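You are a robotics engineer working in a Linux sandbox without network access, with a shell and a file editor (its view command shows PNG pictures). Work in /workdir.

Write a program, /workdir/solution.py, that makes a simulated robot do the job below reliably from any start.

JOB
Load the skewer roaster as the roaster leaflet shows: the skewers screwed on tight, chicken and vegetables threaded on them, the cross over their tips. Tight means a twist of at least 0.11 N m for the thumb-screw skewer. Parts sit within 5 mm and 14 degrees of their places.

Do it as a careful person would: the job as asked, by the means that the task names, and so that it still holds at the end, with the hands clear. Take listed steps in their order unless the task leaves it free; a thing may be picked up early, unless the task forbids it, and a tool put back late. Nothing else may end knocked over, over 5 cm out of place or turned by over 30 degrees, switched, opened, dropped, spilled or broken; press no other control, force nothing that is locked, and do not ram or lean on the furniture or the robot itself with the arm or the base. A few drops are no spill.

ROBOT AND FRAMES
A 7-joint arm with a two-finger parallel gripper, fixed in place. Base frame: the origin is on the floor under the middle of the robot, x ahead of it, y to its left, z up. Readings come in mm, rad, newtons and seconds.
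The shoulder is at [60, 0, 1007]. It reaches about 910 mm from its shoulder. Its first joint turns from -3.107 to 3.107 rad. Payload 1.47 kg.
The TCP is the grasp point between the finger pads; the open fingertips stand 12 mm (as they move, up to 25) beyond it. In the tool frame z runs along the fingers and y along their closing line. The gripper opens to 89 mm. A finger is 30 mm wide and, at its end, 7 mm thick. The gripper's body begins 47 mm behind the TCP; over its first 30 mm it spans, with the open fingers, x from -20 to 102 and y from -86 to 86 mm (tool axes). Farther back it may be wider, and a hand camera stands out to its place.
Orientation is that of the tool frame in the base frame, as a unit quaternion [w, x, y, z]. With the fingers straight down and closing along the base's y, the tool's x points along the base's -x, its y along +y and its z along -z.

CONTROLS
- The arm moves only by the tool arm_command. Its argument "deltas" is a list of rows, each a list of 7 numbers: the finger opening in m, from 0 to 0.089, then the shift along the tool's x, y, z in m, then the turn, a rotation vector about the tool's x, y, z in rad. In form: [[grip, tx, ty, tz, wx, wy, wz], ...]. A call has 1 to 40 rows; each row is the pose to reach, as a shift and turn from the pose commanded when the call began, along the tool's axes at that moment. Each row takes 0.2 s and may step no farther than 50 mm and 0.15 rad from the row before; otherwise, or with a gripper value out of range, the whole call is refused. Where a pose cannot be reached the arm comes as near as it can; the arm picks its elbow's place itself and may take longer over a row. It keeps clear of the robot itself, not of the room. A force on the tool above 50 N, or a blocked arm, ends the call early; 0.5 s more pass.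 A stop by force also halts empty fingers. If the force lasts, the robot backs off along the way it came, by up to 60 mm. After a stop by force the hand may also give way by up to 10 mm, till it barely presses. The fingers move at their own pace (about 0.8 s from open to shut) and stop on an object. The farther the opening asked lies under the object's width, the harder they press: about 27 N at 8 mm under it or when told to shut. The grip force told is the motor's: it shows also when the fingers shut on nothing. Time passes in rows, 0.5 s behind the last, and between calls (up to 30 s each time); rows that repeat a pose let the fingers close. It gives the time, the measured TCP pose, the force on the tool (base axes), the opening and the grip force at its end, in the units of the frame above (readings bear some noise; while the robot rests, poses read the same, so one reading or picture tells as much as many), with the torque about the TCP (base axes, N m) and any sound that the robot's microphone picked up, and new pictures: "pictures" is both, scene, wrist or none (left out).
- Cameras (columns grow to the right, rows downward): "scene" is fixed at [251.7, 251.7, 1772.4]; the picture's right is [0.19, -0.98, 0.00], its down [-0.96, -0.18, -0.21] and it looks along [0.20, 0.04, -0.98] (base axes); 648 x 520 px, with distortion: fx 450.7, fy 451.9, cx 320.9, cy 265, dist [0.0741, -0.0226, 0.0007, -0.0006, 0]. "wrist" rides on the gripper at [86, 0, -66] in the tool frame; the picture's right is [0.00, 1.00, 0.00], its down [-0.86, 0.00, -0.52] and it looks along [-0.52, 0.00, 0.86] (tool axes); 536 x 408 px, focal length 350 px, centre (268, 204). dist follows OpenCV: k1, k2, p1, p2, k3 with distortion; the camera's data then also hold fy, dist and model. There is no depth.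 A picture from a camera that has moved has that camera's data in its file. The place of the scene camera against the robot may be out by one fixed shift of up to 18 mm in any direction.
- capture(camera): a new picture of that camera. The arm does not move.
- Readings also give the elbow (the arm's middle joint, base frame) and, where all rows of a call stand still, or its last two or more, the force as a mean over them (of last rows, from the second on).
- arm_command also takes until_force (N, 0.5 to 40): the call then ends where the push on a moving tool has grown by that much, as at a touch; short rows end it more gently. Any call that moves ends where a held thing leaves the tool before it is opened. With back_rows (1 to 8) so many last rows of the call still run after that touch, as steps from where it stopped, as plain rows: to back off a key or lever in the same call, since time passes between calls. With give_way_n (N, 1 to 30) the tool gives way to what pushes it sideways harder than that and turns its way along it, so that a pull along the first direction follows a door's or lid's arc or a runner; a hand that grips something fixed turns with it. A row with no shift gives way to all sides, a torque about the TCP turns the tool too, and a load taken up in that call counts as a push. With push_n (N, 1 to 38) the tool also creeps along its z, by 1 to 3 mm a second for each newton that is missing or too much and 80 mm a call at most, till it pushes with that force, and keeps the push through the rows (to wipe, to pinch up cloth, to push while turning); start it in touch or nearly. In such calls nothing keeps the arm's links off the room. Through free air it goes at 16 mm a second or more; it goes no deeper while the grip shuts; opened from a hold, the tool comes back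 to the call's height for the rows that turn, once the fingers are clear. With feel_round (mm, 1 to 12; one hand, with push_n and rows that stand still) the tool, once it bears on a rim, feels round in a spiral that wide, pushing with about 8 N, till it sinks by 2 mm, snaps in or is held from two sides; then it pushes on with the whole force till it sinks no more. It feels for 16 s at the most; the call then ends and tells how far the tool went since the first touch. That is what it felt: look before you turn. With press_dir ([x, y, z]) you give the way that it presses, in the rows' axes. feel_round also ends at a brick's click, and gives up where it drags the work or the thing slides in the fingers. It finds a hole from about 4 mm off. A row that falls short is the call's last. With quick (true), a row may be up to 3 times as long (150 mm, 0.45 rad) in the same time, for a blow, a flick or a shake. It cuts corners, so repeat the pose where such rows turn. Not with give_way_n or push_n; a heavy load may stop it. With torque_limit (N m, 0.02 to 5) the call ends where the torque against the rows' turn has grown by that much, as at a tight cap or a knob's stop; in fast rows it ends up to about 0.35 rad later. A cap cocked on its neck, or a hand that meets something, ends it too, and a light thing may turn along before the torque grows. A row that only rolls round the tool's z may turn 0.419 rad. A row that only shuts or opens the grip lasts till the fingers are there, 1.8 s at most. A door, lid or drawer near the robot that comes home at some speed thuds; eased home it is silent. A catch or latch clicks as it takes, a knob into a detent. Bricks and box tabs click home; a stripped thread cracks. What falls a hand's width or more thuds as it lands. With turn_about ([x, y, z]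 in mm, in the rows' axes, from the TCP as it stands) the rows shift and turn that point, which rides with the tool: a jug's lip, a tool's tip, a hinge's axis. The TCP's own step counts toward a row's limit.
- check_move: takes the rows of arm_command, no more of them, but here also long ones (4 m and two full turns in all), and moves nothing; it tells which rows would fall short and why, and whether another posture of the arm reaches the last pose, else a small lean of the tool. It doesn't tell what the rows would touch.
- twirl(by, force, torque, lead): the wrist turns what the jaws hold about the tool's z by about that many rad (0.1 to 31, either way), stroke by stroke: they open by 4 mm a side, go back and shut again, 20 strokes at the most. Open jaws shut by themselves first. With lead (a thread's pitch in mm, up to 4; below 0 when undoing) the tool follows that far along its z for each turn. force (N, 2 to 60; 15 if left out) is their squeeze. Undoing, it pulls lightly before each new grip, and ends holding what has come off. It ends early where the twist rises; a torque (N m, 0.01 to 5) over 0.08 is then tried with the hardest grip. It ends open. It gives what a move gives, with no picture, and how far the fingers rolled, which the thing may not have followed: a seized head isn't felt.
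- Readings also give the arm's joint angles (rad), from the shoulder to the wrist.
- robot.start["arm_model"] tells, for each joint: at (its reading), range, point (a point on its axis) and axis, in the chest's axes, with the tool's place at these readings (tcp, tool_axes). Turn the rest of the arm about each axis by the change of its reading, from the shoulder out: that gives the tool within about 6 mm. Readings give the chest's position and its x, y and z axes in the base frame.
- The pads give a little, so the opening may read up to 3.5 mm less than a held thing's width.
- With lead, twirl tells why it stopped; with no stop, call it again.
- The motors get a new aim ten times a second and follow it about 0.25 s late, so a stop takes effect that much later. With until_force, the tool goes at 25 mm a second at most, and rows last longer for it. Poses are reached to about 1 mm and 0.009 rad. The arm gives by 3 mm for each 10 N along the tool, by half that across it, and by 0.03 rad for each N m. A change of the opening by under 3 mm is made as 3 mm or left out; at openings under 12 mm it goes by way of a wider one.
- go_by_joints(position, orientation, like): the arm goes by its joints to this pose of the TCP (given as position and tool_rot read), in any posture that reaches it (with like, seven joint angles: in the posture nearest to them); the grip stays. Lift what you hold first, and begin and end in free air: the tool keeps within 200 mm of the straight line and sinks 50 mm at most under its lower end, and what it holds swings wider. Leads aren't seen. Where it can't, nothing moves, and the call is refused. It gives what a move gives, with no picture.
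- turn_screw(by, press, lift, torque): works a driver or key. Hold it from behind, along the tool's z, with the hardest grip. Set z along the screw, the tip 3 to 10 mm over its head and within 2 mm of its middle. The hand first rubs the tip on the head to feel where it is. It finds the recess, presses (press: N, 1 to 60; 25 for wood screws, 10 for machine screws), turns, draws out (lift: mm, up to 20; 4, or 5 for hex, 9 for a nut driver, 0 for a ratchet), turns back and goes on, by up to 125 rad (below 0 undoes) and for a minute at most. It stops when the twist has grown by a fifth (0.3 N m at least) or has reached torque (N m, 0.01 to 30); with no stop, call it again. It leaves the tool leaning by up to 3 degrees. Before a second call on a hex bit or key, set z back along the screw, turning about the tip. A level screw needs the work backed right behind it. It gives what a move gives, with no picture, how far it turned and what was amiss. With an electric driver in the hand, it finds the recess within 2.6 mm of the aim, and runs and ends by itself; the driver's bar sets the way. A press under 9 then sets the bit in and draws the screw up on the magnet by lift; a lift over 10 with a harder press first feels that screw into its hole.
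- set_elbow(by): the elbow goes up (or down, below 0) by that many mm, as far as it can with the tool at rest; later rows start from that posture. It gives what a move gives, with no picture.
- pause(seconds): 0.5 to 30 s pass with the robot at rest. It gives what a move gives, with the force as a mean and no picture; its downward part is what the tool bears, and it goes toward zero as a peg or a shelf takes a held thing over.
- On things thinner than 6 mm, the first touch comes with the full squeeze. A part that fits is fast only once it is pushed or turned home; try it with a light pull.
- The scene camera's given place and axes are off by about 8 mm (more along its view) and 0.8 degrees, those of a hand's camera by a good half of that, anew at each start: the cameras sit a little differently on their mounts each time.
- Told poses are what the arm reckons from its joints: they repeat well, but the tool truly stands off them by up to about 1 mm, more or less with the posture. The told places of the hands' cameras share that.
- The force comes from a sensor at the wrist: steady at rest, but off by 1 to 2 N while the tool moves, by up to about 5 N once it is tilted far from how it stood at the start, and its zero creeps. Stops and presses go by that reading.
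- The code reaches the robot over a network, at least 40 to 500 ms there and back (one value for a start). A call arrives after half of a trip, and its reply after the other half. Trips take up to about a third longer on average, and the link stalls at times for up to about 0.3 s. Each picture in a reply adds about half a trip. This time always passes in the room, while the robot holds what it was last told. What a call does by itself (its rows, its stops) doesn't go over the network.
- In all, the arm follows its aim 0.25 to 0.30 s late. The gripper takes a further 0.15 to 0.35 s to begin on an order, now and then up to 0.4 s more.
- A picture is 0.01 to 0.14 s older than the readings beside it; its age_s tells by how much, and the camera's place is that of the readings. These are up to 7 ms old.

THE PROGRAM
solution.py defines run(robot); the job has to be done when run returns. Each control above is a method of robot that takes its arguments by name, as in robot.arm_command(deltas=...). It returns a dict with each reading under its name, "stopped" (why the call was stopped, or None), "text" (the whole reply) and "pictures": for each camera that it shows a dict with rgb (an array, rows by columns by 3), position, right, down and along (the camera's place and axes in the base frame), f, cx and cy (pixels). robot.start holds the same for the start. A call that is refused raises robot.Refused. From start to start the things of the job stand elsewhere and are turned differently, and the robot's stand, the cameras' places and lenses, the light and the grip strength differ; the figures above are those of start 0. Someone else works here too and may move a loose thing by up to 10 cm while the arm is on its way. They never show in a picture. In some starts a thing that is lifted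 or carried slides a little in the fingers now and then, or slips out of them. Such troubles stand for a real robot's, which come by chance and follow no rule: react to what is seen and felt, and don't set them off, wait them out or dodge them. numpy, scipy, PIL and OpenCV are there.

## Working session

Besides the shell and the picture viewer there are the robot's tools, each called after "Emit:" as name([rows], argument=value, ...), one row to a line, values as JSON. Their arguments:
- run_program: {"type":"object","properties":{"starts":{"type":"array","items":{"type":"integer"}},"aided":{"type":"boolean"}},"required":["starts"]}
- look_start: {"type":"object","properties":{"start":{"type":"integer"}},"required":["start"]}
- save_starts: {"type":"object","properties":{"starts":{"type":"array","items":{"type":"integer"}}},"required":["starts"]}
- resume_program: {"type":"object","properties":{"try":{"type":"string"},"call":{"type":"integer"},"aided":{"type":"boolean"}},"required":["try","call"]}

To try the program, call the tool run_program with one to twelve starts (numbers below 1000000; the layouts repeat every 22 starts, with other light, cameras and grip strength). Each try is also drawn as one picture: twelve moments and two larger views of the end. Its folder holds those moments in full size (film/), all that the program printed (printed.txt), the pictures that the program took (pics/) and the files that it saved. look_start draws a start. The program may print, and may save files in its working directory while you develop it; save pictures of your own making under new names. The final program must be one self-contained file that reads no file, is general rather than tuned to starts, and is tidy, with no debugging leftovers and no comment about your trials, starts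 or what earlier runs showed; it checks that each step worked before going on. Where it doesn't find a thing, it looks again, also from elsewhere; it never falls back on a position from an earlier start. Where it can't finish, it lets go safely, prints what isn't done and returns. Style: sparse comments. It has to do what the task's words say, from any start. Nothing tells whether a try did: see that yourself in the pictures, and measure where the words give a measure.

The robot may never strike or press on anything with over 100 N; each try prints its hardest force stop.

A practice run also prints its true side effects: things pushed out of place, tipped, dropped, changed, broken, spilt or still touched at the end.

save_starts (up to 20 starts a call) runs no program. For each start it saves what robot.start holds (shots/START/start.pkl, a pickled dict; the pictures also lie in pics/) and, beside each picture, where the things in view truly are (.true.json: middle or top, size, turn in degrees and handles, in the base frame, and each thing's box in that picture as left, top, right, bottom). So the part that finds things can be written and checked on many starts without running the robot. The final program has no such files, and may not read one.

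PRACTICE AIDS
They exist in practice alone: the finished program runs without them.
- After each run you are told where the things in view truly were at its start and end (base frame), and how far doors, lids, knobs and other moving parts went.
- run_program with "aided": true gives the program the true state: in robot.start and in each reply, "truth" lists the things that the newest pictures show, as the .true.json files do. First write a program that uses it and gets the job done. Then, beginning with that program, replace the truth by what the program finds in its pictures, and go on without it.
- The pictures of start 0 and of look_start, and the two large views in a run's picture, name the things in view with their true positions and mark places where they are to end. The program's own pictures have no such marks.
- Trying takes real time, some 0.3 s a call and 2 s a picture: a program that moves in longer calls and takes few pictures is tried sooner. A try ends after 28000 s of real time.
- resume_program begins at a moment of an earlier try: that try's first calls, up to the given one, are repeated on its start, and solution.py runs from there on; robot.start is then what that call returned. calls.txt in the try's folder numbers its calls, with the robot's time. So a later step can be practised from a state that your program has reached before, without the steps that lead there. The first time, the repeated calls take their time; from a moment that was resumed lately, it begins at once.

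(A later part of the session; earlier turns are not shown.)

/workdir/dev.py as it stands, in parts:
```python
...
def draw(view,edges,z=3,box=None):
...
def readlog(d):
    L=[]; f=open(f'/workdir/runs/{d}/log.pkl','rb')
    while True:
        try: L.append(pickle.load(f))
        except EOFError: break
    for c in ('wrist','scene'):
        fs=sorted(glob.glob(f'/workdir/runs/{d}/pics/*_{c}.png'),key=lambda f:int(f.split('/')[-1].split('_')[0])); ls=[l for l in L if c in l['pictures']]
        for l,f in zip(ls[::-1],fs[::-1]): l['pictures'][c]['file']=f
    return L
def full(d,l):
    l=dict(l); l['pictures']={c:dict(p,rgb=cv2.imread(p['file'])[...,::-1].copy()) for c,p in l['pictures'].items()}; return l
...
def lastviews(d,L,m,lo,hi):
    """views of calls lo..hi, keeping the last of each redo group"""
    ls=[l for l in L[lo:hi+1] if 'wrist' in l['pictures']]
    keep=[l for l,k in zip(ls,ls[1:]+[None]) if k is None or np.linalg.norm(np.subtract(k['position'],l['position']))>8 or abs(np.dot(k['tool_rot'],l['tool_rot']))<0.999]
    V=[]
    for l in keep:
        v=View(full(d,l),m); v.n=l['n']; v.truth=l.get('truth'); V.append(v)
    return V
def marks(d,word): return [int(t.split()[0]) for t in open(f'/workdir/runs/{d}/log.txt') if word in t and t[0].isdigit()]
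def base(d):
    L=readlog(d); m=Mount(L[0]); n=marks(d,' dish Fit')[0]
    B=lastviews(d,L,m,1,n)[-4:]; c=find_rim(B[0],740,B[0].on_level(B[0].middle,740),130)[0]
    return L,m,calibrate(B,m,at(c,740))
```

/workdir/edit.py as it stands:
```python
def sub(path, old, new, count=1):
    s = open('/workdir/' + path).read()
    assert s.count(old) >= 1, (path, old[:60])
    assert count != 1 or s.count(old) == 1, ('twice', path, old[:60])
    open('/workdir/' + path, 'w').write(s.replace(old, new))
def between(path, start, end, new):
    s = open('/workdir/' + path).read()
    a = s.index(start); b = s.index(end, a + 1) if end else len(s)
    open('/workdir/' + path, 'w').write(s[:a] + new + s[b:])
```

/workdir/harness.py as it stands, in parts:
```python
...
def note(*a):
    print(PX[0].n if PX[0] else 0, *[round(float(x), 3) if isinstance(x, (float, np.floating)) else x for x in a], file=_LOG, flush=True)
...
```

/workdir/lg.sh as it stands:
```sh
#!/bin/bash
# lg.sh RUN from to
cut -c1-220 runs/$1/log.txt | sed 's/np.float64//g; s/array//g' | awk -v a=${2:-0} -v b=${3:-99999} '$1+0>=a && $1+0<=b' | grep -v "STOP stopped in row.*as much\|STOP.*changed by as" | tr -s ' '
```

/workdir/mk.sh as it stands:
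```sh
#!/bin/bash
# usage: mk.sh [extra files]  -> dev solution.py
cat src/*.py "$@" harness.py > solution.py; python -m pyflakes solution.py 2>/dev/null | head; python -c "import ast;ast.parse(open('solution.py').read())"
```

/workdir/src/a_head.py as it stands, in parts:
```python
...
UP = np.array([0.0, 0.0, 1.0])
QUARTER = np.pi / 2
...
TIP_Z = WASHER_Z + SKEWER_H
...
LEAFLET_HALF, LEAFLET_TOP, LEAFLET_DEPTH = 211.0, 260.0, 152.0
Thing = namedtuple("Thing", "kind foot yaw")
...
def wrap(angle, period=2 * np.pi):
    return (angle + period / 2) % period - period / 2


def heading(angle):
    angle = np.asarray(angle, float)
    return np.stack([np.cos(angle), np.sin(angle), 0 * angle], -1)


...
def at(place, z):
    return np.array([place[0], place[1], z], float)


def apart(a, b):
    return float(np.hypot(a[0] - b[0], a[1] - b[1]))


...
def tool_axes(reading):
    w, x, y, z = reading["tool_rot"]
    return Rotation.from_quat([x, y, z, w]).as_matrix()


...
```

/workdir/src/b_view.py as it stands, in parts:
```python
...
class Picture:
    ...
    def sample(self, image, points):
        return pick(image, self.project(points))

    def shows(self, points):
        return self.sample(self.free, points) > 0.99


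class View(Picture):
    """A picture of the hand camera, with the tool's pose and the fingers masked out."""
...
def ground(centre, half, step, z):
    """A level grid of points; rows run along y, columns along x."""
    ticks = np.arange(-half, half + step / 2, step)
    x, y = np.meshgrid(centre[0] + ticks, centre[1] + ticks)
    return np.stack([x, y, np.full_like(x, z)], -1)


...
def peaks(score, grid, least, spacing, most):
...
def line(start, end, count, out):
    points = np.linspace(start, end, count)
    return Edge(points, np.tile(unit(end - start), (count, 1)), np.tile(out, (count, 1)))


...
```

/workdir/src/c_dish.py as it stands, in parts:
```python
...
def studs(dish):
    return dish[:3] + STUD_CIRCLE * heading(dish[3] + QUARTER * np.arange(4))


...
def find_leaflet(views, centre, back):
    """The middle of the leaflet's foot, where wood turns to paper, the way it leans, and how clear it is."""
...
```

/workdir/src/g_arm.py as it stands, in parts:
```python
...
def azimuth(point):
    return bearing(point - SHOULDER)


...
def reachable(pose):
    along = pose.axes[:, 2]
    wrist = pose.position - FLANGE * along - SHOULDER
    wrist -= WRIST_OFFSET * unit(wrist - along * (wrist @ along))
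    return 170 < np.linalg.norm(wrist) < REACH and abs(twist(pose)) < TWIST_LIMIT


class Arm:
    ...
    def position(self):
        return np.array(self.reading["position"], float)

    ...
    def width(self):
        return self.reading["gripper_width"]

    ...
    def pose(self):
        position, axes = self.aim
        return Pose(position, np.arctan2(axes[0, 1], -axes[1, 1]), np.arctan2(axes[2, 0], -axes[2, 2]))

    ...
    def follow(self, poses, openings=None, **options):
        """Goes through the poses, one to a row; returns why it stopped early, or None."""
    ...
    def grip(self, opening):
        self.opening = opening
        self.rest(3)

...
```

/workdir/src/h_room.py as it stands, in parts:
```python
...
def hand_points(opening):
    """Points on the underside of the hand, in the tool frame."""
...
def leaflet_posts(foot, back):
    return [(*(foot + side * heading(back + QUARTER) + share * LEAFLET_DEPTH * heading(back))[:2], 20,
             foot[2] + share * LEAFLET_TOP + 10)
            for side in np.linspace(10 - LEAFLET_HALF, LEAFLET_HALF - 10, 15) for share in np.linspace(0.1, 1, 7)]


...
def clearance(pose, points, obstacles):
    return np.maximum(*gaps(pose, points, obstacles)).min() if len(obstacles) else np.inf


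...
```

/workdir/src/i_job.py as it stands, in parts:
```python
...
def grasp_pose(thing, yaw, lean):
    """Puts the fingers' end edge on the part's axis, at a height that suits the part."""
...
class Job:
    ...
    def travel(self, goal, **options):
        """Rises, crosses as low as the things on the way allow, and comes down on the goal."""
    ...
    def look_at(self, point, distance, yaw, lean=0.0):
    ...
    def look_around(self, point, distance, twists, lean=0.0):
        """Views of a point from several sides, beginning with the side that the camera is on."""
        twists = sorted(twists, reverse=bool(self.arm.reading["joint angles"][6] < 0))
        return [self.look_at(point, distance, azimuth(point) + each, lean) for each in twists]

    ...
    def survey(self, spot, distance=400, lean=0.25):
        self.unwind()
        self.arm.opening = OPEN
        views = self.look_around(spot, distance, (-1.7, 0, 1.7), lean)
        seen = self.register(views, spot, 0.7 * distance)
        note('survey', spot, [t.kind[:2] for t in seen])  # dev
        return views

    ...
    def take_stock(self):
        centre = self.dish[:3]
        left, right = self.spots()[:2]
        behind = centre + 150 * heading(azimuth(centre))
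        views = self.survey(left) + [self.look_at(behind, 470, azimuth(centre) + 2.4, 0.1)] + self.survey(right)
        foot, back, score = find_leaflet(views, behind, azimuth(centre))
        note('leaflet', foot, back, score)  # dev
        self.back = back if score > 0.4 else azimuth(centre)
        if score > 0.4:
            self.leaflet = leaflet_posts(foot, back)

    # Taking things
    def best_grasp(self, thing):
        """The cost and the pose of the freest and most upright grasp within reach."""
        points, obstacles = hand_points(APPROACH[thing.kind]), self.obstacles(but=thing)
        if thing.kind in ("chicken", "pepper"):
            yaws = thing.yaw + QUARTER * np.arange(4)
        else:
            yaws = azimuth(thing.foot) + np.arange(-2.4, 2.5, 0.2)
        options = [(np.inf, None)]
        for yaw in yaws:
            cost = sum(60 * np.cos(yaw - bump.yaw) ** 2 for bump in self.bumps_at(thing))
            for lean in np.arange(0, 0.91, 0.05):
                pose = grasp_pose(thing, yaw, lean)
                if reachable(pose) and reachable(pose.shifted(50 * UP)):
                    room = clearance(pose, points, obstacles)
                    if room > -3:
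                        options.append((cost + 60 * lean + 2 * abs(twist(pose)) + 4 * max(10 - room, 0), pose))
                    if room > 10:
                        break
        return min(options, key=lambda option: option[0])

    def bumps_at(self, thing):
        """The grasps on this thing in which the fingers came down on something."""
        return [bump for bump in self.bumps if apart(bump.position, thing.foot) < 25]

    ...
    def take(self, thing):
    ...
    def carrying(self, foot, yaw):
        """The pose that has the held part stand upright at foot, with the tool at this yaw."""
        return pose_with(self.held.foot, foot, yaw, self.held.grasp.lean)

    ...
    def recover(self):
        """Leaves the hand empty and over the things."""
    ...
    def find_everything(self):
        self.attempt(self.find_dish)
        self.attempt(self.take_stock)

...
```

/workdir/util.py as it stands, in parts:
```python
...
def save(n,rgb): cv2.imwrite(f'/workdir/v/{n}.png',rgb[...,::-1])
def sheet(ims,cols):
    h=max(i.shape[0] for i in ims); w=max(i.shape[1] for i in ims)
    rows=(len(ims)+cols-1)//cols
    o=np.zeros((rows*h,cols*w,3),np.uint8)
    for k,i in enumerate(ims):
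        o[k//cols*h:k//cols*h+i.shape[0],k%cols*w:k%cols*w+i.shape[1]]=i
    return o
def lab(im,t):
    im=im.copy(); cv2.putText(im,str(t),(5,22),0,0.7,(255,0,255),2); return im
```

```bash
cd /workdir && cat > t15.py <<'EOF'
from dev import *
import sys
d='019_start2'; L,m,c=base(d)
p=studs(c.x)[0]+101*UP
ims=[]
for l in L[386:]:
    if 'wrist' in l['pictures']:
        v=View(full(d,l),m)
        g=ground(p,40,0.3,p[2]); 
        if v.sample(v.unmasked,p[None])[0]>0.9 and np.linalg.norm(v.place-p)<330:
            T=[k for k in l.get('truth') or [] if 'chicken' in k['name'] and apart(k['centre'],p)<6 and abs(k['centre'][2]-827)<4]
            im=np.ascontiguousarray(v.sample(v.rgb,g).astype(np.uint8)); cv2.putText(im,'%d %s'%(l['n'],T[0]['yaw'] if T else ''),(3,15),0,.5,(0,0,255),2); ims.append(im)
print(len(ims)); print([k for k in L[-1]['truth'] if 'chicken' in k['name']][0])
for l in L[440:]: print(l['n'],l['position'],l['force'],l['torque'],l['stopped'] and l['stopped'][:60], l['gripper_width'])
ims=ims[-8:]
while len(ims)%4: ims.append(0*ims[0])
save(np.vstack([np.hstack(ims[i:i+4]) for i in range(0,len(ims),4)]),'a')
EOF
python t15.py; cat util.py
```

```text
9
{'name': 'spiced chicken chunk', 'centre': [670.0, 232.0, 783.0], 'size': [38.0, 38.0, 28.0], 'yaw': 46.0, 'tilt': 0, 'foot_top_z': [769.0, 797.0]}
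440 [825.7, 102.7, 788.3] [-0.6, -0.9, -0.3] [0.18, -0.12, 0.02] None 24.5
441 [825.5, 102.8, 795.8] [-0.6, -0.7, -1.9] [0.08, -0.09, 0.02] None 24.5
442 [607.9, 230.8, 921.3] [-0.8, -0.8, -2.0] [0.1, -0.13, 0.02] None 24.5
443 [607.3, 230.2, 910.1] [-0.9, -0.7, -1.6] [0.08, -0.14, 0.03] None 24.5
444 [607.9, 230.2, 895.9] [-0.6, -0.6, -1.9] [0.07, -0.1, 0.02] None 24.5
445 [607.4, 230.0, 889.2] [-0.6, -0.4, -1.9] [0.04, -0.1, 0.02] None 24.5
446 [607.8, 230.0, 884.1] [-0.8, -0.7, -1.5] [0.05, -0.12, 0.03] stopped in row 8: the force on the tool changed by as much a 24.8
447 [608.0, 230.0, 884.1] [-0.5, -0.7, -0.4] [0.09, -0.11, 0.03] None 39.6
448 [607.9, 230.2, 934.5] [-0.6, -0.6, -0.5] [0.07, -0.12, 0.02] None 40.0
449 [658.4, 213.5, 995.3] [-0.8, -0.6, -0.5] [0.08, -0.12, 0.0] None 88.7
450 [632.2, 276.6, 995.8] [-0.9, -0.7, -0.6] [0.08, -0.14, 0.0] None 88.7
import pickle, json, numpy as np, cv2
def load(s): return pickle.load(open(f'/workdir/shots/{s}/start.pkl','rb'))
def truth(s,c='scene'): return json.load(open(f'/workdir/shots/{s}/pics/000_{c}.true.json'))['things']
def save(n,rgb): cv2.imwrite(f'/workdir/v/{n}.png',rgb[...,::-1])
def sheet(ims,cols):
    h=max(i.shape[0] for i in ims); w=max(i.shape[1] for i in ims)
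    rows=(len(ims)+cols-1)//cols
    o=np.zeros((rows*h,cols*w,3),np.uint8)
    for k,i in enumerate(ims):
        o[k//cols*h:k//cols*h+i.shape[0],k%cols*w:k%cols*w+i.shape[1]]=i
    return o
def lab(im,t):
    im=im.copy(); cv2.putText(im,str(t),(5,22),0,0.7,(255,0,255),2); return imTraceback (most recent call last):
  File "/workdir/t15.py", line 17, in <module>
    save(np.vstack([np.hstack(ims[i:i+4]) for i in range(0,len(ims),4)]),'a')
    ~~~~^^^^^^^^^^^^^^^^^^^^^^^^^^^^^^^^^^^^^^^^^^^^^^^^^^^^^^^^^^^^^^^^^^^^^
  File "/workdir/util.py", line 4, in save
    def save(n,rgb): cv2.imwrite(f'/workdir/v/{n}.png',rgb[...,::-1])
                                                       ~~~^^^^^^^^^^
TypeError: string indices must be integers, not 'tuple'
```

```bash
cd /workdir && sed -i "s/^save(np.vstack.*/save('a',sheet(ims,4))/; /^for l in L\[440/d" t15.py && python t15.py >/dev/null
```

```text
(no output)
```

View /workdir/v/a.png

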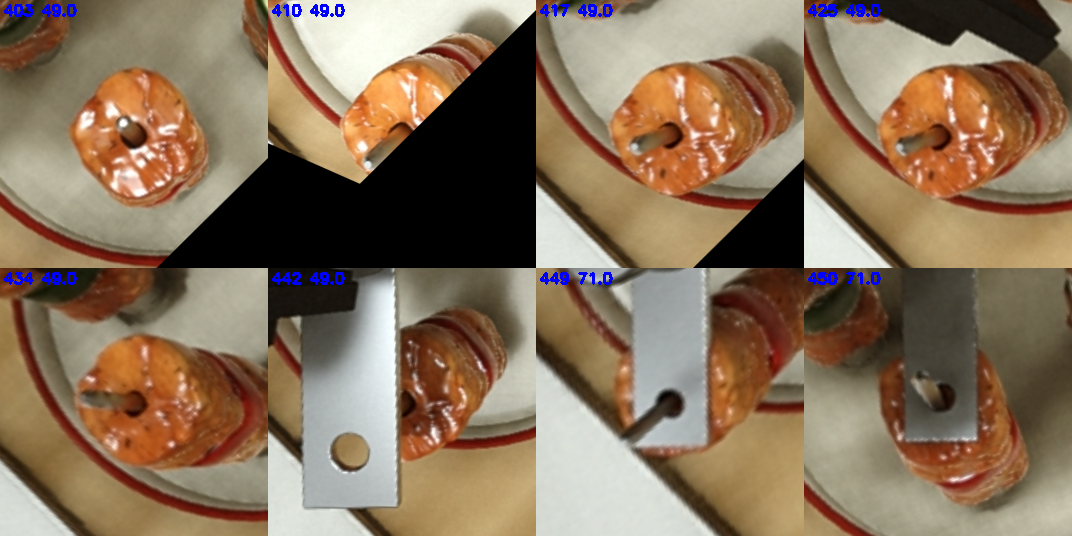

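```bash
cd /workdir && cat > t16.py <<'EOF'
from dev import *
import sys
for d,a,b in (('019_start54',268,281),('019_start58',288,299),('019_start58',428,436),('019_start50',283,295)):
    L=readlog(d); print(d)
    for l in L[a:b]:
        R=tool_axes(l); print(l['n'],l['position'],'F',np.array(l['force'])@R,'T',l['torque'],'yaw %.1f'%np.degrees(np.arctan2(R[0,1],-R[1,1])),l['stopped'] and 'STOP', l['gripper_width'],l['grip_force'],[ (k['yaw'],k['tilt']) for k in (l.get('truth') or []) if 'wrist' in l['pictures'] and 'chick' in k['name'] and apart(k['centre'],l['position'])<25])
EOF
python t16.py; ./lg.sh 019_start54 266 280
```

```text
019_start54
268 [344.3, 317.3, 863.4] F [-0.31  0.05 -0.7 ] T [0.02, -0.05, -0.01] yaw 9.2 None 88.4 0.1 [(137.0, 0)]
269 [328.1, 314.2, 825.2] F [-0.43 -0.01 -0.9 ] T [0.05, -0.05, -0.01] yaw 46.7 None 46.7 0.0 [(137.0, 0)]
270 [328.0, 314.5, 780.4] F [-0.15  0.14 -0.6 ] T [0.04, -0.02, -0.02] yaw 46.7 None 46.7 0.0 []
271 [327.5, 314.7, 780.6] F [-0.07 -0.07 -0.7 ] T [0.02, -0.02, -0.01] yaw 46.7 None 36.8 8.9 []
272 [327.7, 314.0, 788.4] F [-0.64  0.19  0.1 ] T [0.09, -0.06, -0.01] yaw 46.7 None 36.8 8.2 [(137.0, 0)]
273 [519.6, 196.8, 931.1] F [-0.21  0.22  0.1 ] T [0.06, -0.01, -0.01] yaw 44.0 None 36.8 8.7 [(134.0, 0)]
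274 [519.6, 196.8, 902.1] F [-0.42  0.15 -0.4 ] T [0.06, -0.04, 0.0] yaw 44.0 None 36.8 8.5 []
275 [519.8, 196.8, 888.6] F [ 1.52  2.45 -0.69] T [0.03, -0.06, 0.0] yaw 44.0 None 36.8 8.0 []
276 [519.9, 196.5, 832.5] F [2.3  2.22 1.3 ] T [0.02, -0.1, -0.01] yaw 44.0 STOP 36.8 8.3 []
277 [519.9, 196.6, 821.0] F [ 2.79  1.86 -0.9 ] T [0.06, -0.05, -0.01] yaw 44.0 None 36.8 8.4 []
278 [518.7, 195.8, 820.1] F [-0.21  0.08 -0.5 ] T [0.04, -0.01, -0.01] yaw 44.0 None 47.3 0.1 []
279 [518.6, 196.2, 870.4] F [-0.21  0.07 -0.2 ] T [0.03, -0.02, -0.01] yaw 44.0 None 47.3 0.0 []
280 [519.6, 196.9, 871.1] F [ 0.07 -0.07 -0.2 ] T [-0.01, 0.01, -0.02] yaw 44.0 None 47.3 0.0 []
019_start58
288 [440.6, 151.1, 824.4] F [-0.64  0.58  0.99] T [0.1, -0.05, 0.0] yaw 27.7 None 46.7 0.0 [(25.0, 0)]
289 [440.9, 151.0, 779.7] F [-0.46  0.44  0.6 ] T [0.07, -0.03, 0.01] yaw 27.7 None 46.7 0.0 []
290 [440.9, 151.0, 779.9] F [-0.46  0.44  0.4 ] T [0.07, -0.04, 0.01] yaw 27.7 None 36.8 7.9 []
291 [440.7, 151.3, 787.8] F [-0.55  0.63  1.39] T [0.09, -0.05, 0.0] yaw 27.7 None 36.8 7.5 [(25.0, 0)]
292 [486.7, -208.4, 930.8] F [-0.21  0.6   1.3 ] T [0.06, -0.05, 0.01] yaw 0.2 None 36.8 7.7 [(-2.0, 0)]
293 [486.5, -208.1, 931.8] F [-0.2  0.6  1. ] T [0.07, -0.04, 0.01] yaw 0.2 None 36.8 7.6 [(-2.0, 1)]
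294 [485.0, -208.6, 903.2] F [-0.1  0.5  1.1] T [0.06, -0.02, 0.01] yaw 0.2 None 36.8 7.7 []
295 [485.1, -208.7, 888.6] F [-0.1  0.7  1.2] T [0.08, -0.04, 0.01] yaw 0.2 None 36.8 8.1 []
296 [485.0, -208.5, 819.6] F [-0.4  0.7  1. ] T [0.09, -0.07, 0.01] yaw 0.2 None 36.8 7.7 []
297 [484.9, -208.5, 819.6] F [-0.4  0.7  0.7] T [0.07, -0.07, 0.01] yaw 0.2 None 47.3 0.0 []
298 [485.1, -208.8, 869.7] F [-0.3  0.6  0.9] T [0.08, -0.05, 0.01] yaw 0.2 None 47.3 0.1 []
019_start58
428 [445.2, -169.1, 918.4] F [0.62 0.77 2.2 ] T [0.14, -0.02, 0.01] yaw -39.3 None 24.9 26.0 []
429 [445.1, -169.1, 907.4] F [0.48 0.76 2.2 ] T [0.12, -0.03, 0.01] yaw -38.8 None 24.9 26.3 []
430 [444.9, -168.9, 893.3] F [0.54 0.84 2.2 ] T [0.14, -0.04, 0.02] yaw -38.8 None 24.9 25.5 []
431 [445.3, -169.0, 886.0] F [0.73 1.07 2.2 ] T [0.18, -0.03, 0.01] yaw -38.8 None 24.9 26.3 []
432 [445.6, -169.0, 882.6] F [0.79 0.51 0.7 ] T [0.1, -0.04, 0.03] yaw -38.8 STOP 24.9 26.1 []
433 [445.5, -169.0, 882.6] F [0.55 0.84 0.5 ] T [0.13, -0.03, 0.01] yaw -38.8 None 40.3 0.0 []
434 [445.4, -168.9, 932.0] F [0.36 0.61 0.7 ] T [0.1, -0.03, 0.01] yaw -38.8 None 40.3 0.0 []
435 [461.2, -213.6, 995.7] F [0.77 0.5  0.6 ] T [0.13, -0.05, 0.02] yaw -69.6 None 88.7 0.1 []
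019_start50
283 [369.9, 373.3, 863.0] F [ 0.29 -0.7  -0.4 ] T [-0.03, -0.1, 0.0] yaw 89.2 None 88.9 0.1 [(45.0, 0)]
284 [386.5, 359.0, 862.5] F [-0.66 -0.3  -0.3 ] T [-0.03, -0.1, -0.01] yaw 8.7 None 88.9 0.0 [(45.0, 0)]
285 [369.9, 356.1, 825.1] F [ 0.08 -0.58 -0.5 ] T [-0.07, -0.04, 0.0] yaw 38.9 None 47.3 0.0 [(45.0, 0)]
286 [369.9, 356.6, 779.5] F [-0.2  -0.55 -0.3 ] T [-0.04, -0.08, 0.0] yaw 38.8 None 47.3 0.0 []
287 [370.0, 356.6, 779.8] F [-0.06 -0.56 -0.6 ] T [-0.03, -0.07, 0.0] yaw 38.8 None 36.7 7.0 []
288 [369.7, 356.1, 787.9] F [-0.11 -0.34  0.2 ] T [-0.03, -0.05, -0.01] yaw 38.8 None 36.7 7.0 [(45.0, 0)]
289 [576.1, 253.3, 931.0] F [-0.02 -0.64  0.1 ] T [-0.06, -0.08, -0.01] yaw 49.9 None 36.7 6.8 [(56.0, 0)]
290 [575.6, 254.4, 901.9] F [-0.03 -0.5  -0.1 ] T [-0.03, -0.06, -0.01] yaw 49.9 None 36.7 6.7 []
291 [576.6, 253.4, 887.6] F [ 0.12 -0.63 -0.1 ] T [-0.06, -0.06, 0.0] yaw 49.9 None 36.7 6.2 []
292 [575.7, 254.0, 819.2] F [-0.12 -0.29 -0.2 ] T [-0.01, -0.04, -0.01] yaw 49.9 None 36.7 7.1 []
293 [575.7, 254.0, 819.2] F [-0.05 -0.22 -0.5 ] T [-0.01, -0.02, 0.0] yaw 49.9 None 47.3 0.1 []
294 [575.9, 254.2, 869.5] F [-0.1  -0.44 -0.3 ] T [-0.01, -0.05, 0.0] yaw 49.9 None 47.3 0.1 []
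266 redo [ 0.9 1.55 -0.57] 0.003
269 refine [ 0.05 -0.03 0.04] 0.917 1.0 20
269 take [328.32 314.4 743.62] twist -0.048 lean 0.0 room 17.928 ERR [-0.68 1.4 -0.38] 1
271 grip 36.8 8.9 [-0.82 0.3 0.75]
272 in hand 0 [-0.23 -0.79 -0.63] [] 1.0 grip 36.8 8.2 TRUE [-0.72 0.53 0.15] tilt 0
273 track [-0.01 0.21 -0.05 0. ] 0.911 213
273 in hand 1 [ 0. 0. -0.04] [] 0.85 grip 36.8 8.7 TRUE [-1.16 1.35 -0.16] tilt 0
277 down [-0.19 -0.59 16.36] lowest 14.0 twist 0.365
279 redo [-1.3 -0.4 -0.6] 0.002
```

```bash
cd /workdir && cat > t17.py <<'EOF'
from dev import *
import re,sys
seen=set()
for d in sorted(glob.glob('runs/01[6-9]_start*'))[::-1]:
    s=int(d.split('start')[1])
    if s in seen: continue
    txt=open(f'{d}/log.txt').read()
    try:
        dish=np.array(re.findall(r'-?\d+\.\d*',[t for t in txt.split('\n') if ' dish Fit' in t][-1])[:4],float)
        lf=np.array(re.findall(r'-?\d+\.\d*',[t for t in txt.split('\n') if ' leaflet ' in t][-1]),float)
    except IndexError: continue
    seen.add(s)
    back=lf[3]; r=lf[:3]-dish[:3]
    print(s,s%22,dish[:2],'behind %.0f side %.0f back-az %.0f back-dishyaw %.0f score %.2f back %.0f'%(r@heading(back),r@heading(back+QUARTER),np.degrees(wrap(back-azimuth(dish[:3]))),np.degrees(wrap(back-dish[3]-np.pi/4,QUARTER)),lf[4],np.degrees(back)))
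EOF
python t17.py; cat > t18.py <<'EOF'
from dev import *
d='019_start50'; L,m,c=base(d); a=marks(d,'take_stock')[0]; b=marks(d,' leaflet ')[0]
V=lastviews(d,L,m,a+1,b)
save('a',sheet([cv2.resize(lab(v.rgb.astype(np.uint8),v.n),None,fx=.6,fy=.6,interpolation=cv2.INTER_AREA) for v in V],4))
EOF
python t18.py
```

```text
59 15 [ 448.13 -220.52] behind 201 side -49 back-az 24 back-dishyaw -6 score 0.80 back -6
58 14 [ 447.21 -168.54] behind 215 side -2 back-az 18 back-dishyaw -6 score 0.78 back -6
56 12 [508.54 267.07] behind 210 side 52 back-az 3 back-dishyaw -11 score 0.75 back 34
55 11 [473.48 301.9 ] behind 183 side -130 back-az 18 back-dishyaw 9 score 0.76 back 54
54 10 [578.23 197.43] behind 208 side -70 back-az 21 back-dishyaw -3 score 0.67 back 42
53 9 [472.19 373.41] behind 194 side -48 back-az 3 back-dishyaw 0 score 0.68 back 45
51 7 [508.2  267.69] behind 217 side 44 back-az 6 back-dishyaw -8 score 0.70 back 37
50 6 [578.39 196.83] behind 36 side 382 back-az 21 back-dishyaw -3 score 0.42 back 42
49 5 [402.34 303.41] behind 213 side -87 back-az 15 back-dishyaw 12 score 0.64 back 57
45 1 [ 448.   -169.03] behind 219 side 5 back-az 12 back-dishyaw -12 score 0.82 back -12
42 20 [400.97 303.04] behind 212 side -52 back-az 9 back-dishyaw 6 score 0.71 back 51
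2 2 [614.32 231.72] behind 201 side -69 back-az 24 back-dishyaw 2 score 0.72 back 47
48 4 [ 447.9  -169.41] behind 170 side -112 back-az 27 back-dishyaw 4 score 0.68 back 3
47 3 [436.91 266.87] behind 197 side 53 back-az 15 back-dishyaw 5 score 0.75 back 50
43 21 [448.69 -69.41] behind 211 side -54 back-az 18 back-dishyaw 8 score 0.65 back 8
41 19 [471.72 373.4 ] behind 210 side -8 back-az -3 back-dishyaw -6 score 0.63 back 39
8 8 [472.81 373.9 ] behind 165 side -116 back-az 6 back-dishyaw 3 score 0.70 back 48
18 18 [ 447.86 -220.2 ] behind 194 side 112 back-az 27 back-dishyaw -3 score 0.64 back -3
13 13 [472.9  232.38] behind 213 side -15 back-az 15 back-dishyaw -1 score 0.74 back 44
```

View /workdir/v/a.png

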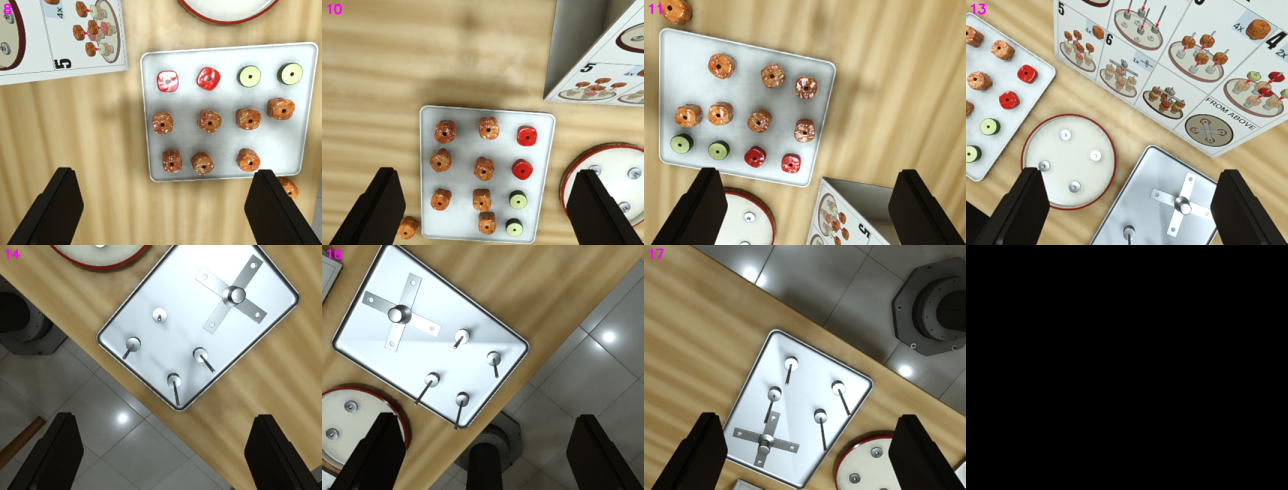

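```bash
cd /workdir && python - <<'EOF'
from edit import *
between('src/c_dish.py','def find_leaflet',None,'''def find_leaflet(views, centre, back):
    """The middle of the leaflet's foot, where wood turns to paper, the way it leans, and how clear it is."""
    def warmth(view, grid):
        colours = view.sample(view.rgb, grid)
        return (colours[..., 0] - colours[..., 2]) / (colours.max(2) + 5)

    around = ground(centre + 200 * heading(back), 400, 8.0, centre[2])
    paper, wood = np.quantile(np.concatenate([warmth(view, around)[view.shows(around)] for view in views]), (0.1, 0.7))
    depths, sides = np.meshgrid(np.arange(80, 320, 3.0), np.arange(-450, 450, 3.0))
    kernel = np.tile(np.r_[np.ones(8), 0, -np.ones(8)], (int(LEAFLET_HALF / 1.5), 1)).astype(np.float32)
    found = []
    for yaw in back + np.radians(np.arange(-45, 46, 1.5)):
        grid = centre + depths[..., None] * heading(yaw) + sides[..., None] * heading(yaw + QUARTER)
        total, weight = np.zeros((2,) + depths.shape, np.float32)
        for view in views:
            shown = view.shows(grid)
            total += shown * np.clip(4 * (warmth(view, grid) - paper) / (wood - paper) - 2, -1, 1)
            weight += shown
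        score = cv2.filter2D(total / np.maximum(weight, 1), -1, kernel / np.abs(kernel).sum())
        found += [(foot, yaw, value) for foot, value in peaks(score - (np.abs(sides) > 220), grid, -1, 1, 1)]
    return max(found, key=lambda each: each[2])


''')
EOF
cat > t19.py <<'EOF'
from dev import *
import re,sys
seen=set(); ims=[]
for d in sorted(glob.glob('runs/01[6-9]_start*'))[::-1]:
    s=int(d.split('start')[1]); d=d[5:]
    if s in seen or not marks(d,' leaflet '): continue
    seen.add(s)
    L,m,c=base(d); a=marks(d,'take_stock')[0]; b=marks(d,' leaflet ')[0]
    V=lastviews(d,L,m,a+1,b); dish=c.x
    t=time.time(); foot,back,score=find_leaflet(V,dish[:3],azimuth(dish[:3])); r=foot-dish[:3]
    print(s,'behind %.0f side %.0f back %.1f score %.2f  %.1fs'%(r@heading(back),r@heading(back+QUARTER),np.degrees(back),score,time.time()-t))
    if len(ims)<12:
        s_=LEAFLET_HALF*heading(back+QUARTER); top=foot+LEAFLET_DEPTH*heading(back)+LEAFLET_TOP*UP
        E=[line(foot-s_,foot+s_,30,UP),line(foot-s_,top-s_,30,UP),line(foot+s_,top+s_,30,UP)]
        ims.append(cv2.resize(draw(V[3],E,1),None,fx=.6,fy=.6,interpolation=cv2.INTER_AREA))
save('a',sheet(ims,4))
EOF
python t19.py
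```

```text
59 behind 200 side -45 back -5.6 score 0.80  1.7s
58 behind 215 side -12 back -4.0 score 0.81  1.8s
56 behind 209 side 57 back 33.8 score 0.84  1.7s
55 behind 188 side -114 back 52.6 score 0.77  1.8s
54 behind 209 side -66 back 41.9 score 0.74  2.0s
53 behind 194 side -45 back 45.2 score 0.74  1.9s
51 behind 218 side 42 back 38.3 score 0.80  1.7s
50 behind 173 side -57 back 46.3 score 0.75  1.6s
49 behind 209 side -72 back 56.5 score 0.76  1.6s
45 behind 218 side 6 back -11.5 score 0.82  1.7s
42 behind 215 side -45 back 49.1 score 0.76  1.9s
2 behind 203 side -66 back 46.7 score 0.78  1.7s
48 behind 170 side -105 back 3.4 score 0.78  1.7s
47 behind 197 side 66 back 48.8 score 0.81  1.7s
43 behind 212 side -45 back 6.4 score 0.76  1.8s
41 behind 209 side -6 back 39.2 score 0.72  1.6s
8 behind 164 side -114 back 48.2 score 0.74  1.7s
18 behind 194 side 105 back -2.6 score 0.68  1.9s
13 behind 212 side -9 back 44.4 score 0.81  1.8s
```

View /workdir/v/a.png

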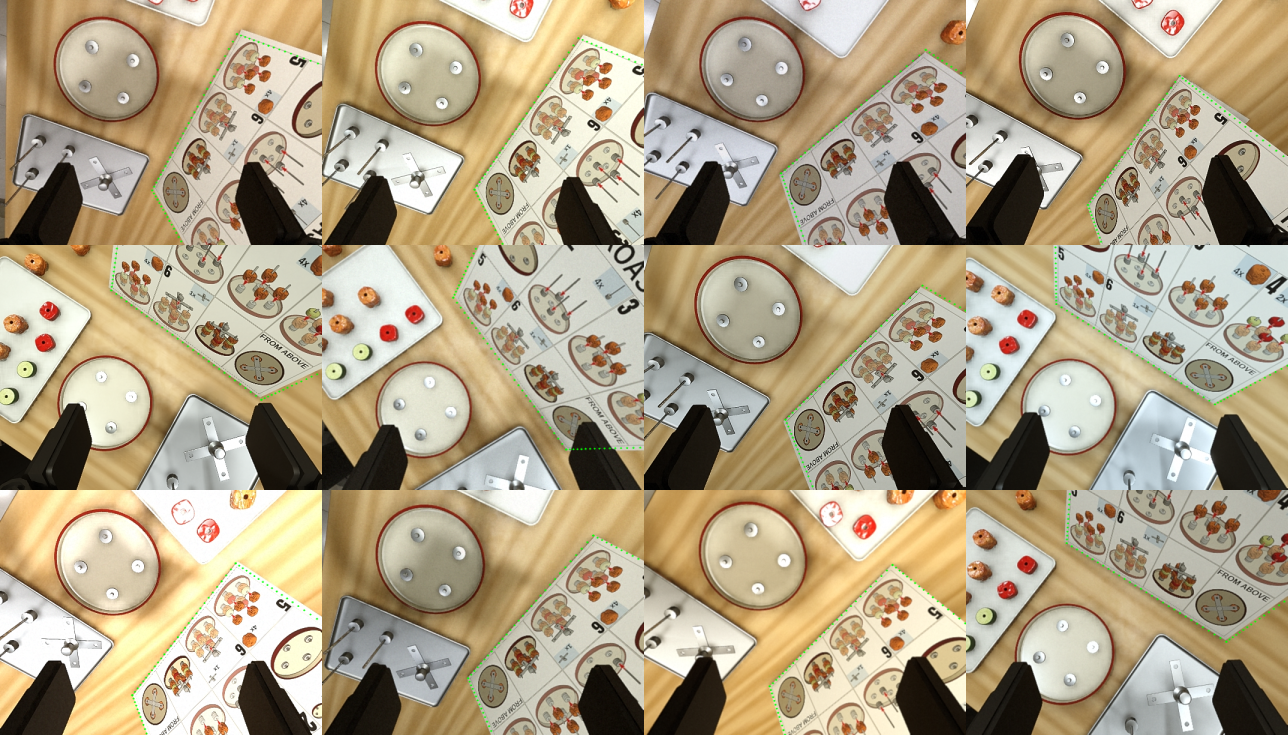

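```bash
cd /workdir && cat > t20.py <<'EOF'
from dev import *
d='019_start53'
L,m,c=base(d); a=marks(d,'take_stock')[0]; b=marks(d,' leaflet ')[0]
V=lastviews(d,L,m,a+1,b); dish=c.x
foot,back,score=find_leaflet(V,dish[:3],azimuth(dish[:3])); print(foot,back)
s_=LEAFLET_HALF*heading(back+QUARTER); top=foot+LEAFLET_DEPTH*heading(back)+LEAFLET_TOP*UP; rear=foot+2*LEAFLET_DEPTH*heading(back)
E=[line(foot-s_,foot+s_,30,UP),line(foot-s_,top-s_,30,UP),line(foot+s_,top+s_,30,UP),line(top-s_,top+s_,30,UP),line(top+s_,rear+s_,30,UP)]
sc=Picture(full(d,L[0])['pictures']['scene'])
save('a',sheet([draw(V[3],E,1),draw(V[1],E,1),draw(V[2],E,1),draw(sc,E,1)[:408,:536]],2))
th=Thing('chicken',np.array([455,714,740.]),np.radians(97))
ob=leaflet_posts(foot,back); P=hand_points(47)
for yaw in np.radians(np.arange(-30,130,15)):
    print(round(np.degrees(yaw)),[ '%d'%clearance(grasp_pose(th,yaw,l),P,ob) if reachable(grasp_pose(th,yaw,l)) else '-' for l in np.arange(0,1.2,.1)])
EOF
python t20.py
```

```text
[640.87 479.28 739.36] 0.7884343901299408
-30 ['-', '-', '-', '-', '-', '-', '-', '-', '-', '-', '-', '-']
-15 ['-', '-', '-', '-', '-', '-', '-', '-', '-', '-', '-', '-']
0 ['-', '-', '-', '-', '-', '-', '-', '-', '-', '-', '-', '-']
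15 ['-', '-', '-', '-', '-', '-', '-', '-', '32', '36', '40', '43']
30 ['-', '-', '-', '-', '-', '-', '0', '12', '21', '25', '24', '26']
45 ['-', '-', '-', '-', '-', '-9', '-9', '-6', '3', '12', '14', '14']
60 ['-', '-', '-', '-', '-', '-6', '-6', '-4', '0', '0', '5', '4']
75 ['-', '-', '-', '-', '-', '-9', '-9', '-11', '-9', '-10', '-8', '-7']
90 ['-', '-', '-', '-', '-', '-', '-18', '-16', '-17', '-17', '-18', '-17']
105 ['-', '-', '-', '-', '-', '-', '-', '-', '-15', '-17', '-16', '-17']
120 ['-', '-', '-', '-', '-', '-', '-', '-', '-', '-', '-', '-']
```

View /workdir/v/a.png

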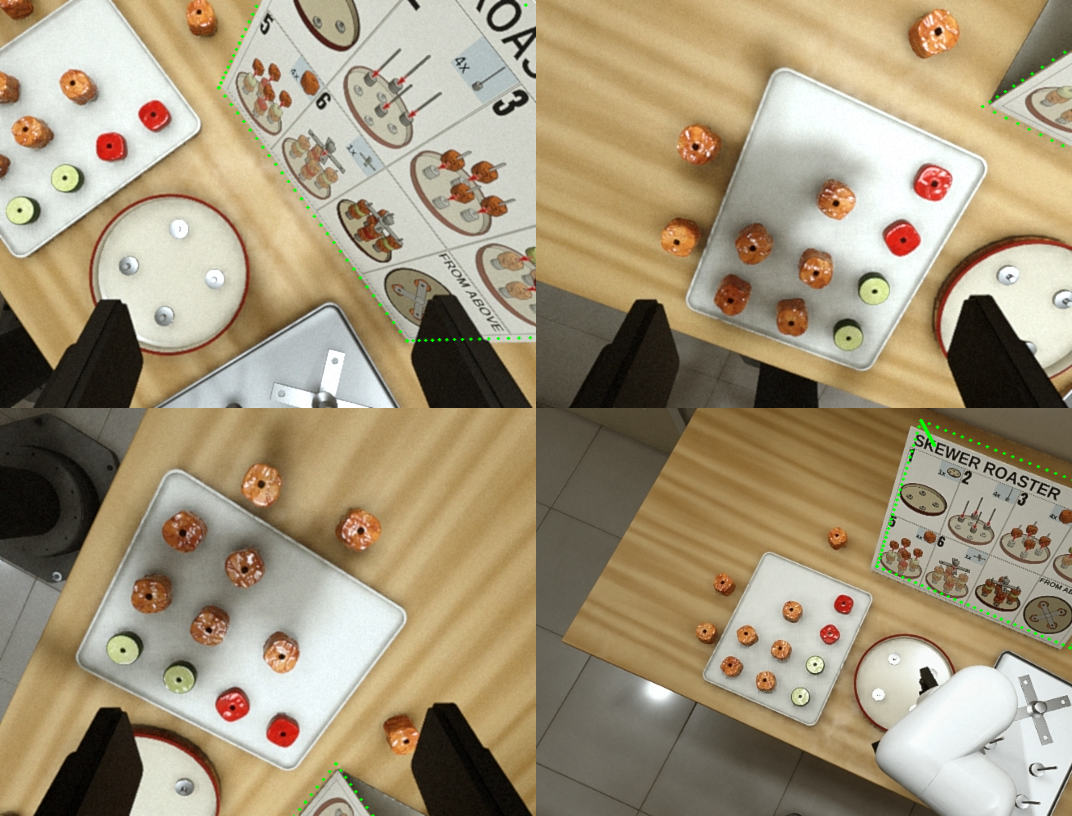

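```bash
cd /workdir && grep -H "TROUBLE" runs/01[6-9]_*/log.txt | cut -c6-170 | sed 's/.log.txt//' | awk '{k=$1; sub(/:.*/,"",k); $1=""; c[k $0]++} END{for(x in c) print x, c[x]}' | sort | cut -c1-150; grep -H "SOUND" runs/01[6-9]_*/log.txt | cut -c6-150 | head -20; grep -h DROPPED runs/019*/log.txt | cut -c1-420
```

```text
016_start18 TROUBLE the thread does not catch 1
016_start2 TROUBLE the arm was stopped: stopped in row 1: the held thing left the tool; the commanded pose is now the measured one 1
016_start8 TROUBLE no skewer was found within reach 5
016_start8 TROUBLE the arm was stopped: stopped in row 8: the held thing left the tool; the commanded pose is now the measured one 1
017_start2 TROUBLE a move was refused: row 1 steps farther than a row can; nothing moved 1
017_start2 TROUBLE no skewer was found within reach 1
017_start2 TROUBLE the arm was stopped: stopped in row 27: the force on the tool passed its limit at 59 N (the readings are from after the stop); the 
017_start2 TROUBLE the arm was stopped: stopped in row 2: the force on the tool passed its limit at 67 N (the readings are from after the stop); the c
017_start2 TROUBLE the skewer is not where it was 2
017_start42 TROUBLE a move was refused: row 1 steps farther than a row can; nothing moved 1
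017_start42 TROUBLE the arm was stopped: stopped in row 26: the force on the tool passed its limit at 57 N (the readings are from after the stop); the
017_start42 TROUBLE the arm was stopped: stopped in row 26: the force on the tool passed its limit at 60 N (the readings are from after the stop); the
017_start42 TROUBLE the arm was stopped: stopped in row 26: the force on the tool passed its limit at 75 N (the readings are from after the stop); the
017_start42 TROUBLE the arm was stopped: stopped in row 27: the force on the tool passed its limit at 65 N (the readings are from after the stop); the
017_start42 TROUBLE the arm was stopped: stopped in row 9: the force on the tool passed its limit at 57 N (the readings are from after the stop); the 
017_start42 TROUBLE the skewer is not where it was 1
017_start43 TROUBLE the courgette does not go over the tip 1
017_start45 TROUBLE the fingers met something over the chicken 8
017_start45 TROUBLE the fingers met something over the pepper 4
017_start48 TROUBLE the chicken has moved 1
017_start49 TROUBLE the dish was not found 1
017_start49 TROUBLE the nut does not meet the stud 8
017_start50 TROUBLE the fingers met something over the chicken 8
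017_start51 TROUBLE the cross does not go over the tip 8
017_start53 TROUBLE no chicken was found within reach 1
017_start53 TROUBLE the chicken has shifted in the fingers 1
017_start54 TROUBLE no chicken was found within reach 1
017_start54 TROUBLE the chicken does not go over the tip 3
017_start54 TROUBLE the courgette does not go over the tip 1
019_start42 TROUBLE no chicken was found within reach 1
019_start42 TROUBLE the arm was stopped: stopped in row 8: the held thing left the tool; the commanded pose is now the measured one 1
019_start50 TROUBLE no pepper was found within reach 1
019_start51 TROUBLE the arm was stopped: stopped in row 5: the held thing left the tool; the commanded pose is now the measured one 1
019_start53 TROUBLE no chicken was found within reach 1
019_start55 TROUBLE the chicken is not in the fingers 1
019_start59 TROUBLE the chicken has moved 1
450 DROPPED Thing(kind='chicken', foot=array([227.6 , 550.4 , 739.22]), yaw=0.0) [{'name': 'spiced chicken chunk', 'centre': [173.0, 551.0, 762.0], 'size': [38.0, 38.0, 28.0], 'yaw': -91.0, 'tilt': 90, 'foot_top_z': [739.0, 786.0]}]
440 DROPPED Thing(kind='chicken', foot=array([329.  , 582.6 , 739.54]), yaw=0.0) []
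309 DROPPED Thing(kind='chicken', foot=array([158.  , 447.7 , 739.71]), yaw=0.0) []
```

```bash
cd /workdir && python - <<'EOF'
from edit import *
sub('src/i_job.py','''        foot, back, score = find_leaflet(views, behind, azimuth(centre))
        note('leaflet', foot, back, score)  # dev
        self.back = back if score > 0.4 else azimuth(centre)
        if score > 0.4:
            self.leaflet = leaflet_posts(foot, back)
''','''        foot, back, score = find_leaflet(views, centre, azimuth(centre))
        if score < 0.55:
            views += self.look_around(behind, 520, (-2.0, 2.0), 0.2)
            foot, back, score = find_leaflet(views, centre, azimuth(centre))
        note('leaflet', foot, back, score)  # dev
        self.back = back if score > 0.4 else azimuth(centre)
        if score > 0.4:
            self.leaflet = leaflet_posts(foot, back)
''')
sub('src/i_job.py','''        if thing.kind in ("chicken", "pepper"):
            yaws = thing.yaw + QUARTER * np.arange(4)
        else:
            yaws = azimuth(thing.foot) + np.arange(-2.4, 2.5, 0.2)
        options = [(np.inf, None)]
        for yaw in yaws:
            cost = sum(60 * np.cos(yaw - bump.yaw) ** 2 for bump in self.bumps_at(thing))
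''','''        options = [(np.inf, None)]
        for off_square in np.arange(24) * np.pi / 12:
            yaw = thing.yaw + off_square
            cost = sum(60 * np.cos(yaw - bump.yaw) ** 2 for bump in self.bumps_at(thing))
            if thing.kind in ("chicken", "pepper"):
                cost += 25 * abs(np.sin(2 * off_square))
''')
EOF
cat > exp_drop.py <<'EOF'


def run(robot):
    job = Job(robot); arm = job.arm; job.find_everything()
    rng = np.random.default_rng(int(job.dish[0] * 100))
    for kind in ["chicken", "skewer", "pepper", "chicken", "skewer", "courgette", "chicken", "skewer", "cross"]:
        try:
            things = [t for t in job.things if t.kind == kind and job.best_grasp(t)[0] < 100]
            if not things: continue
            job.take(things[rng.integers(len(things))])
            goal = job.carrying(job.dish[:3] + (TIP_Z + 32 if kind != "skewer" else 32) * UP, azimuth(job.dish[:3]) + (2.5 if kind == "skewer" else 0))
            def go(poses, **o):
                k = int(rng.integers(2, max(3, int(len(poses) * 0.6))))
                poses = poses[:k + 3]
                arm.follow(poses, [arm.opening] * (k - 1) + [60.0] * (len(poses) - k + 1))
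            arm.go = go; job.travel(goal); del arm.go
            spot = at(arm.position, job.counter); z = arm.position[2]; job.held = None; arm.grip(70.0)
            job.recover(); n0 = PX[0].n
            job.survey(spot, 330, 0.1)
            T = [t for t in PX[0].truth if t['tilt'] > 8]
            note('DROP', kind, spot, z, n0, [(t['name'][:9], t['centre'], t['yaw'], t['tilt']) for t in T])
            for t in T:
                if kind in t['name'] and t['centre'][2] > 700:
                    job.look_at(np.array(t['centre']) + rng.normal(0, 4, 3), 230, arm.pose.yaw, 0.55); note('DOWN', kind)
        except Trouble as e:
            note('TROUBLE', e); vars(arm).pop('go', None); job.recover()
EOF
./mk.sh exp_drop.py
```

```text
(no output)
```

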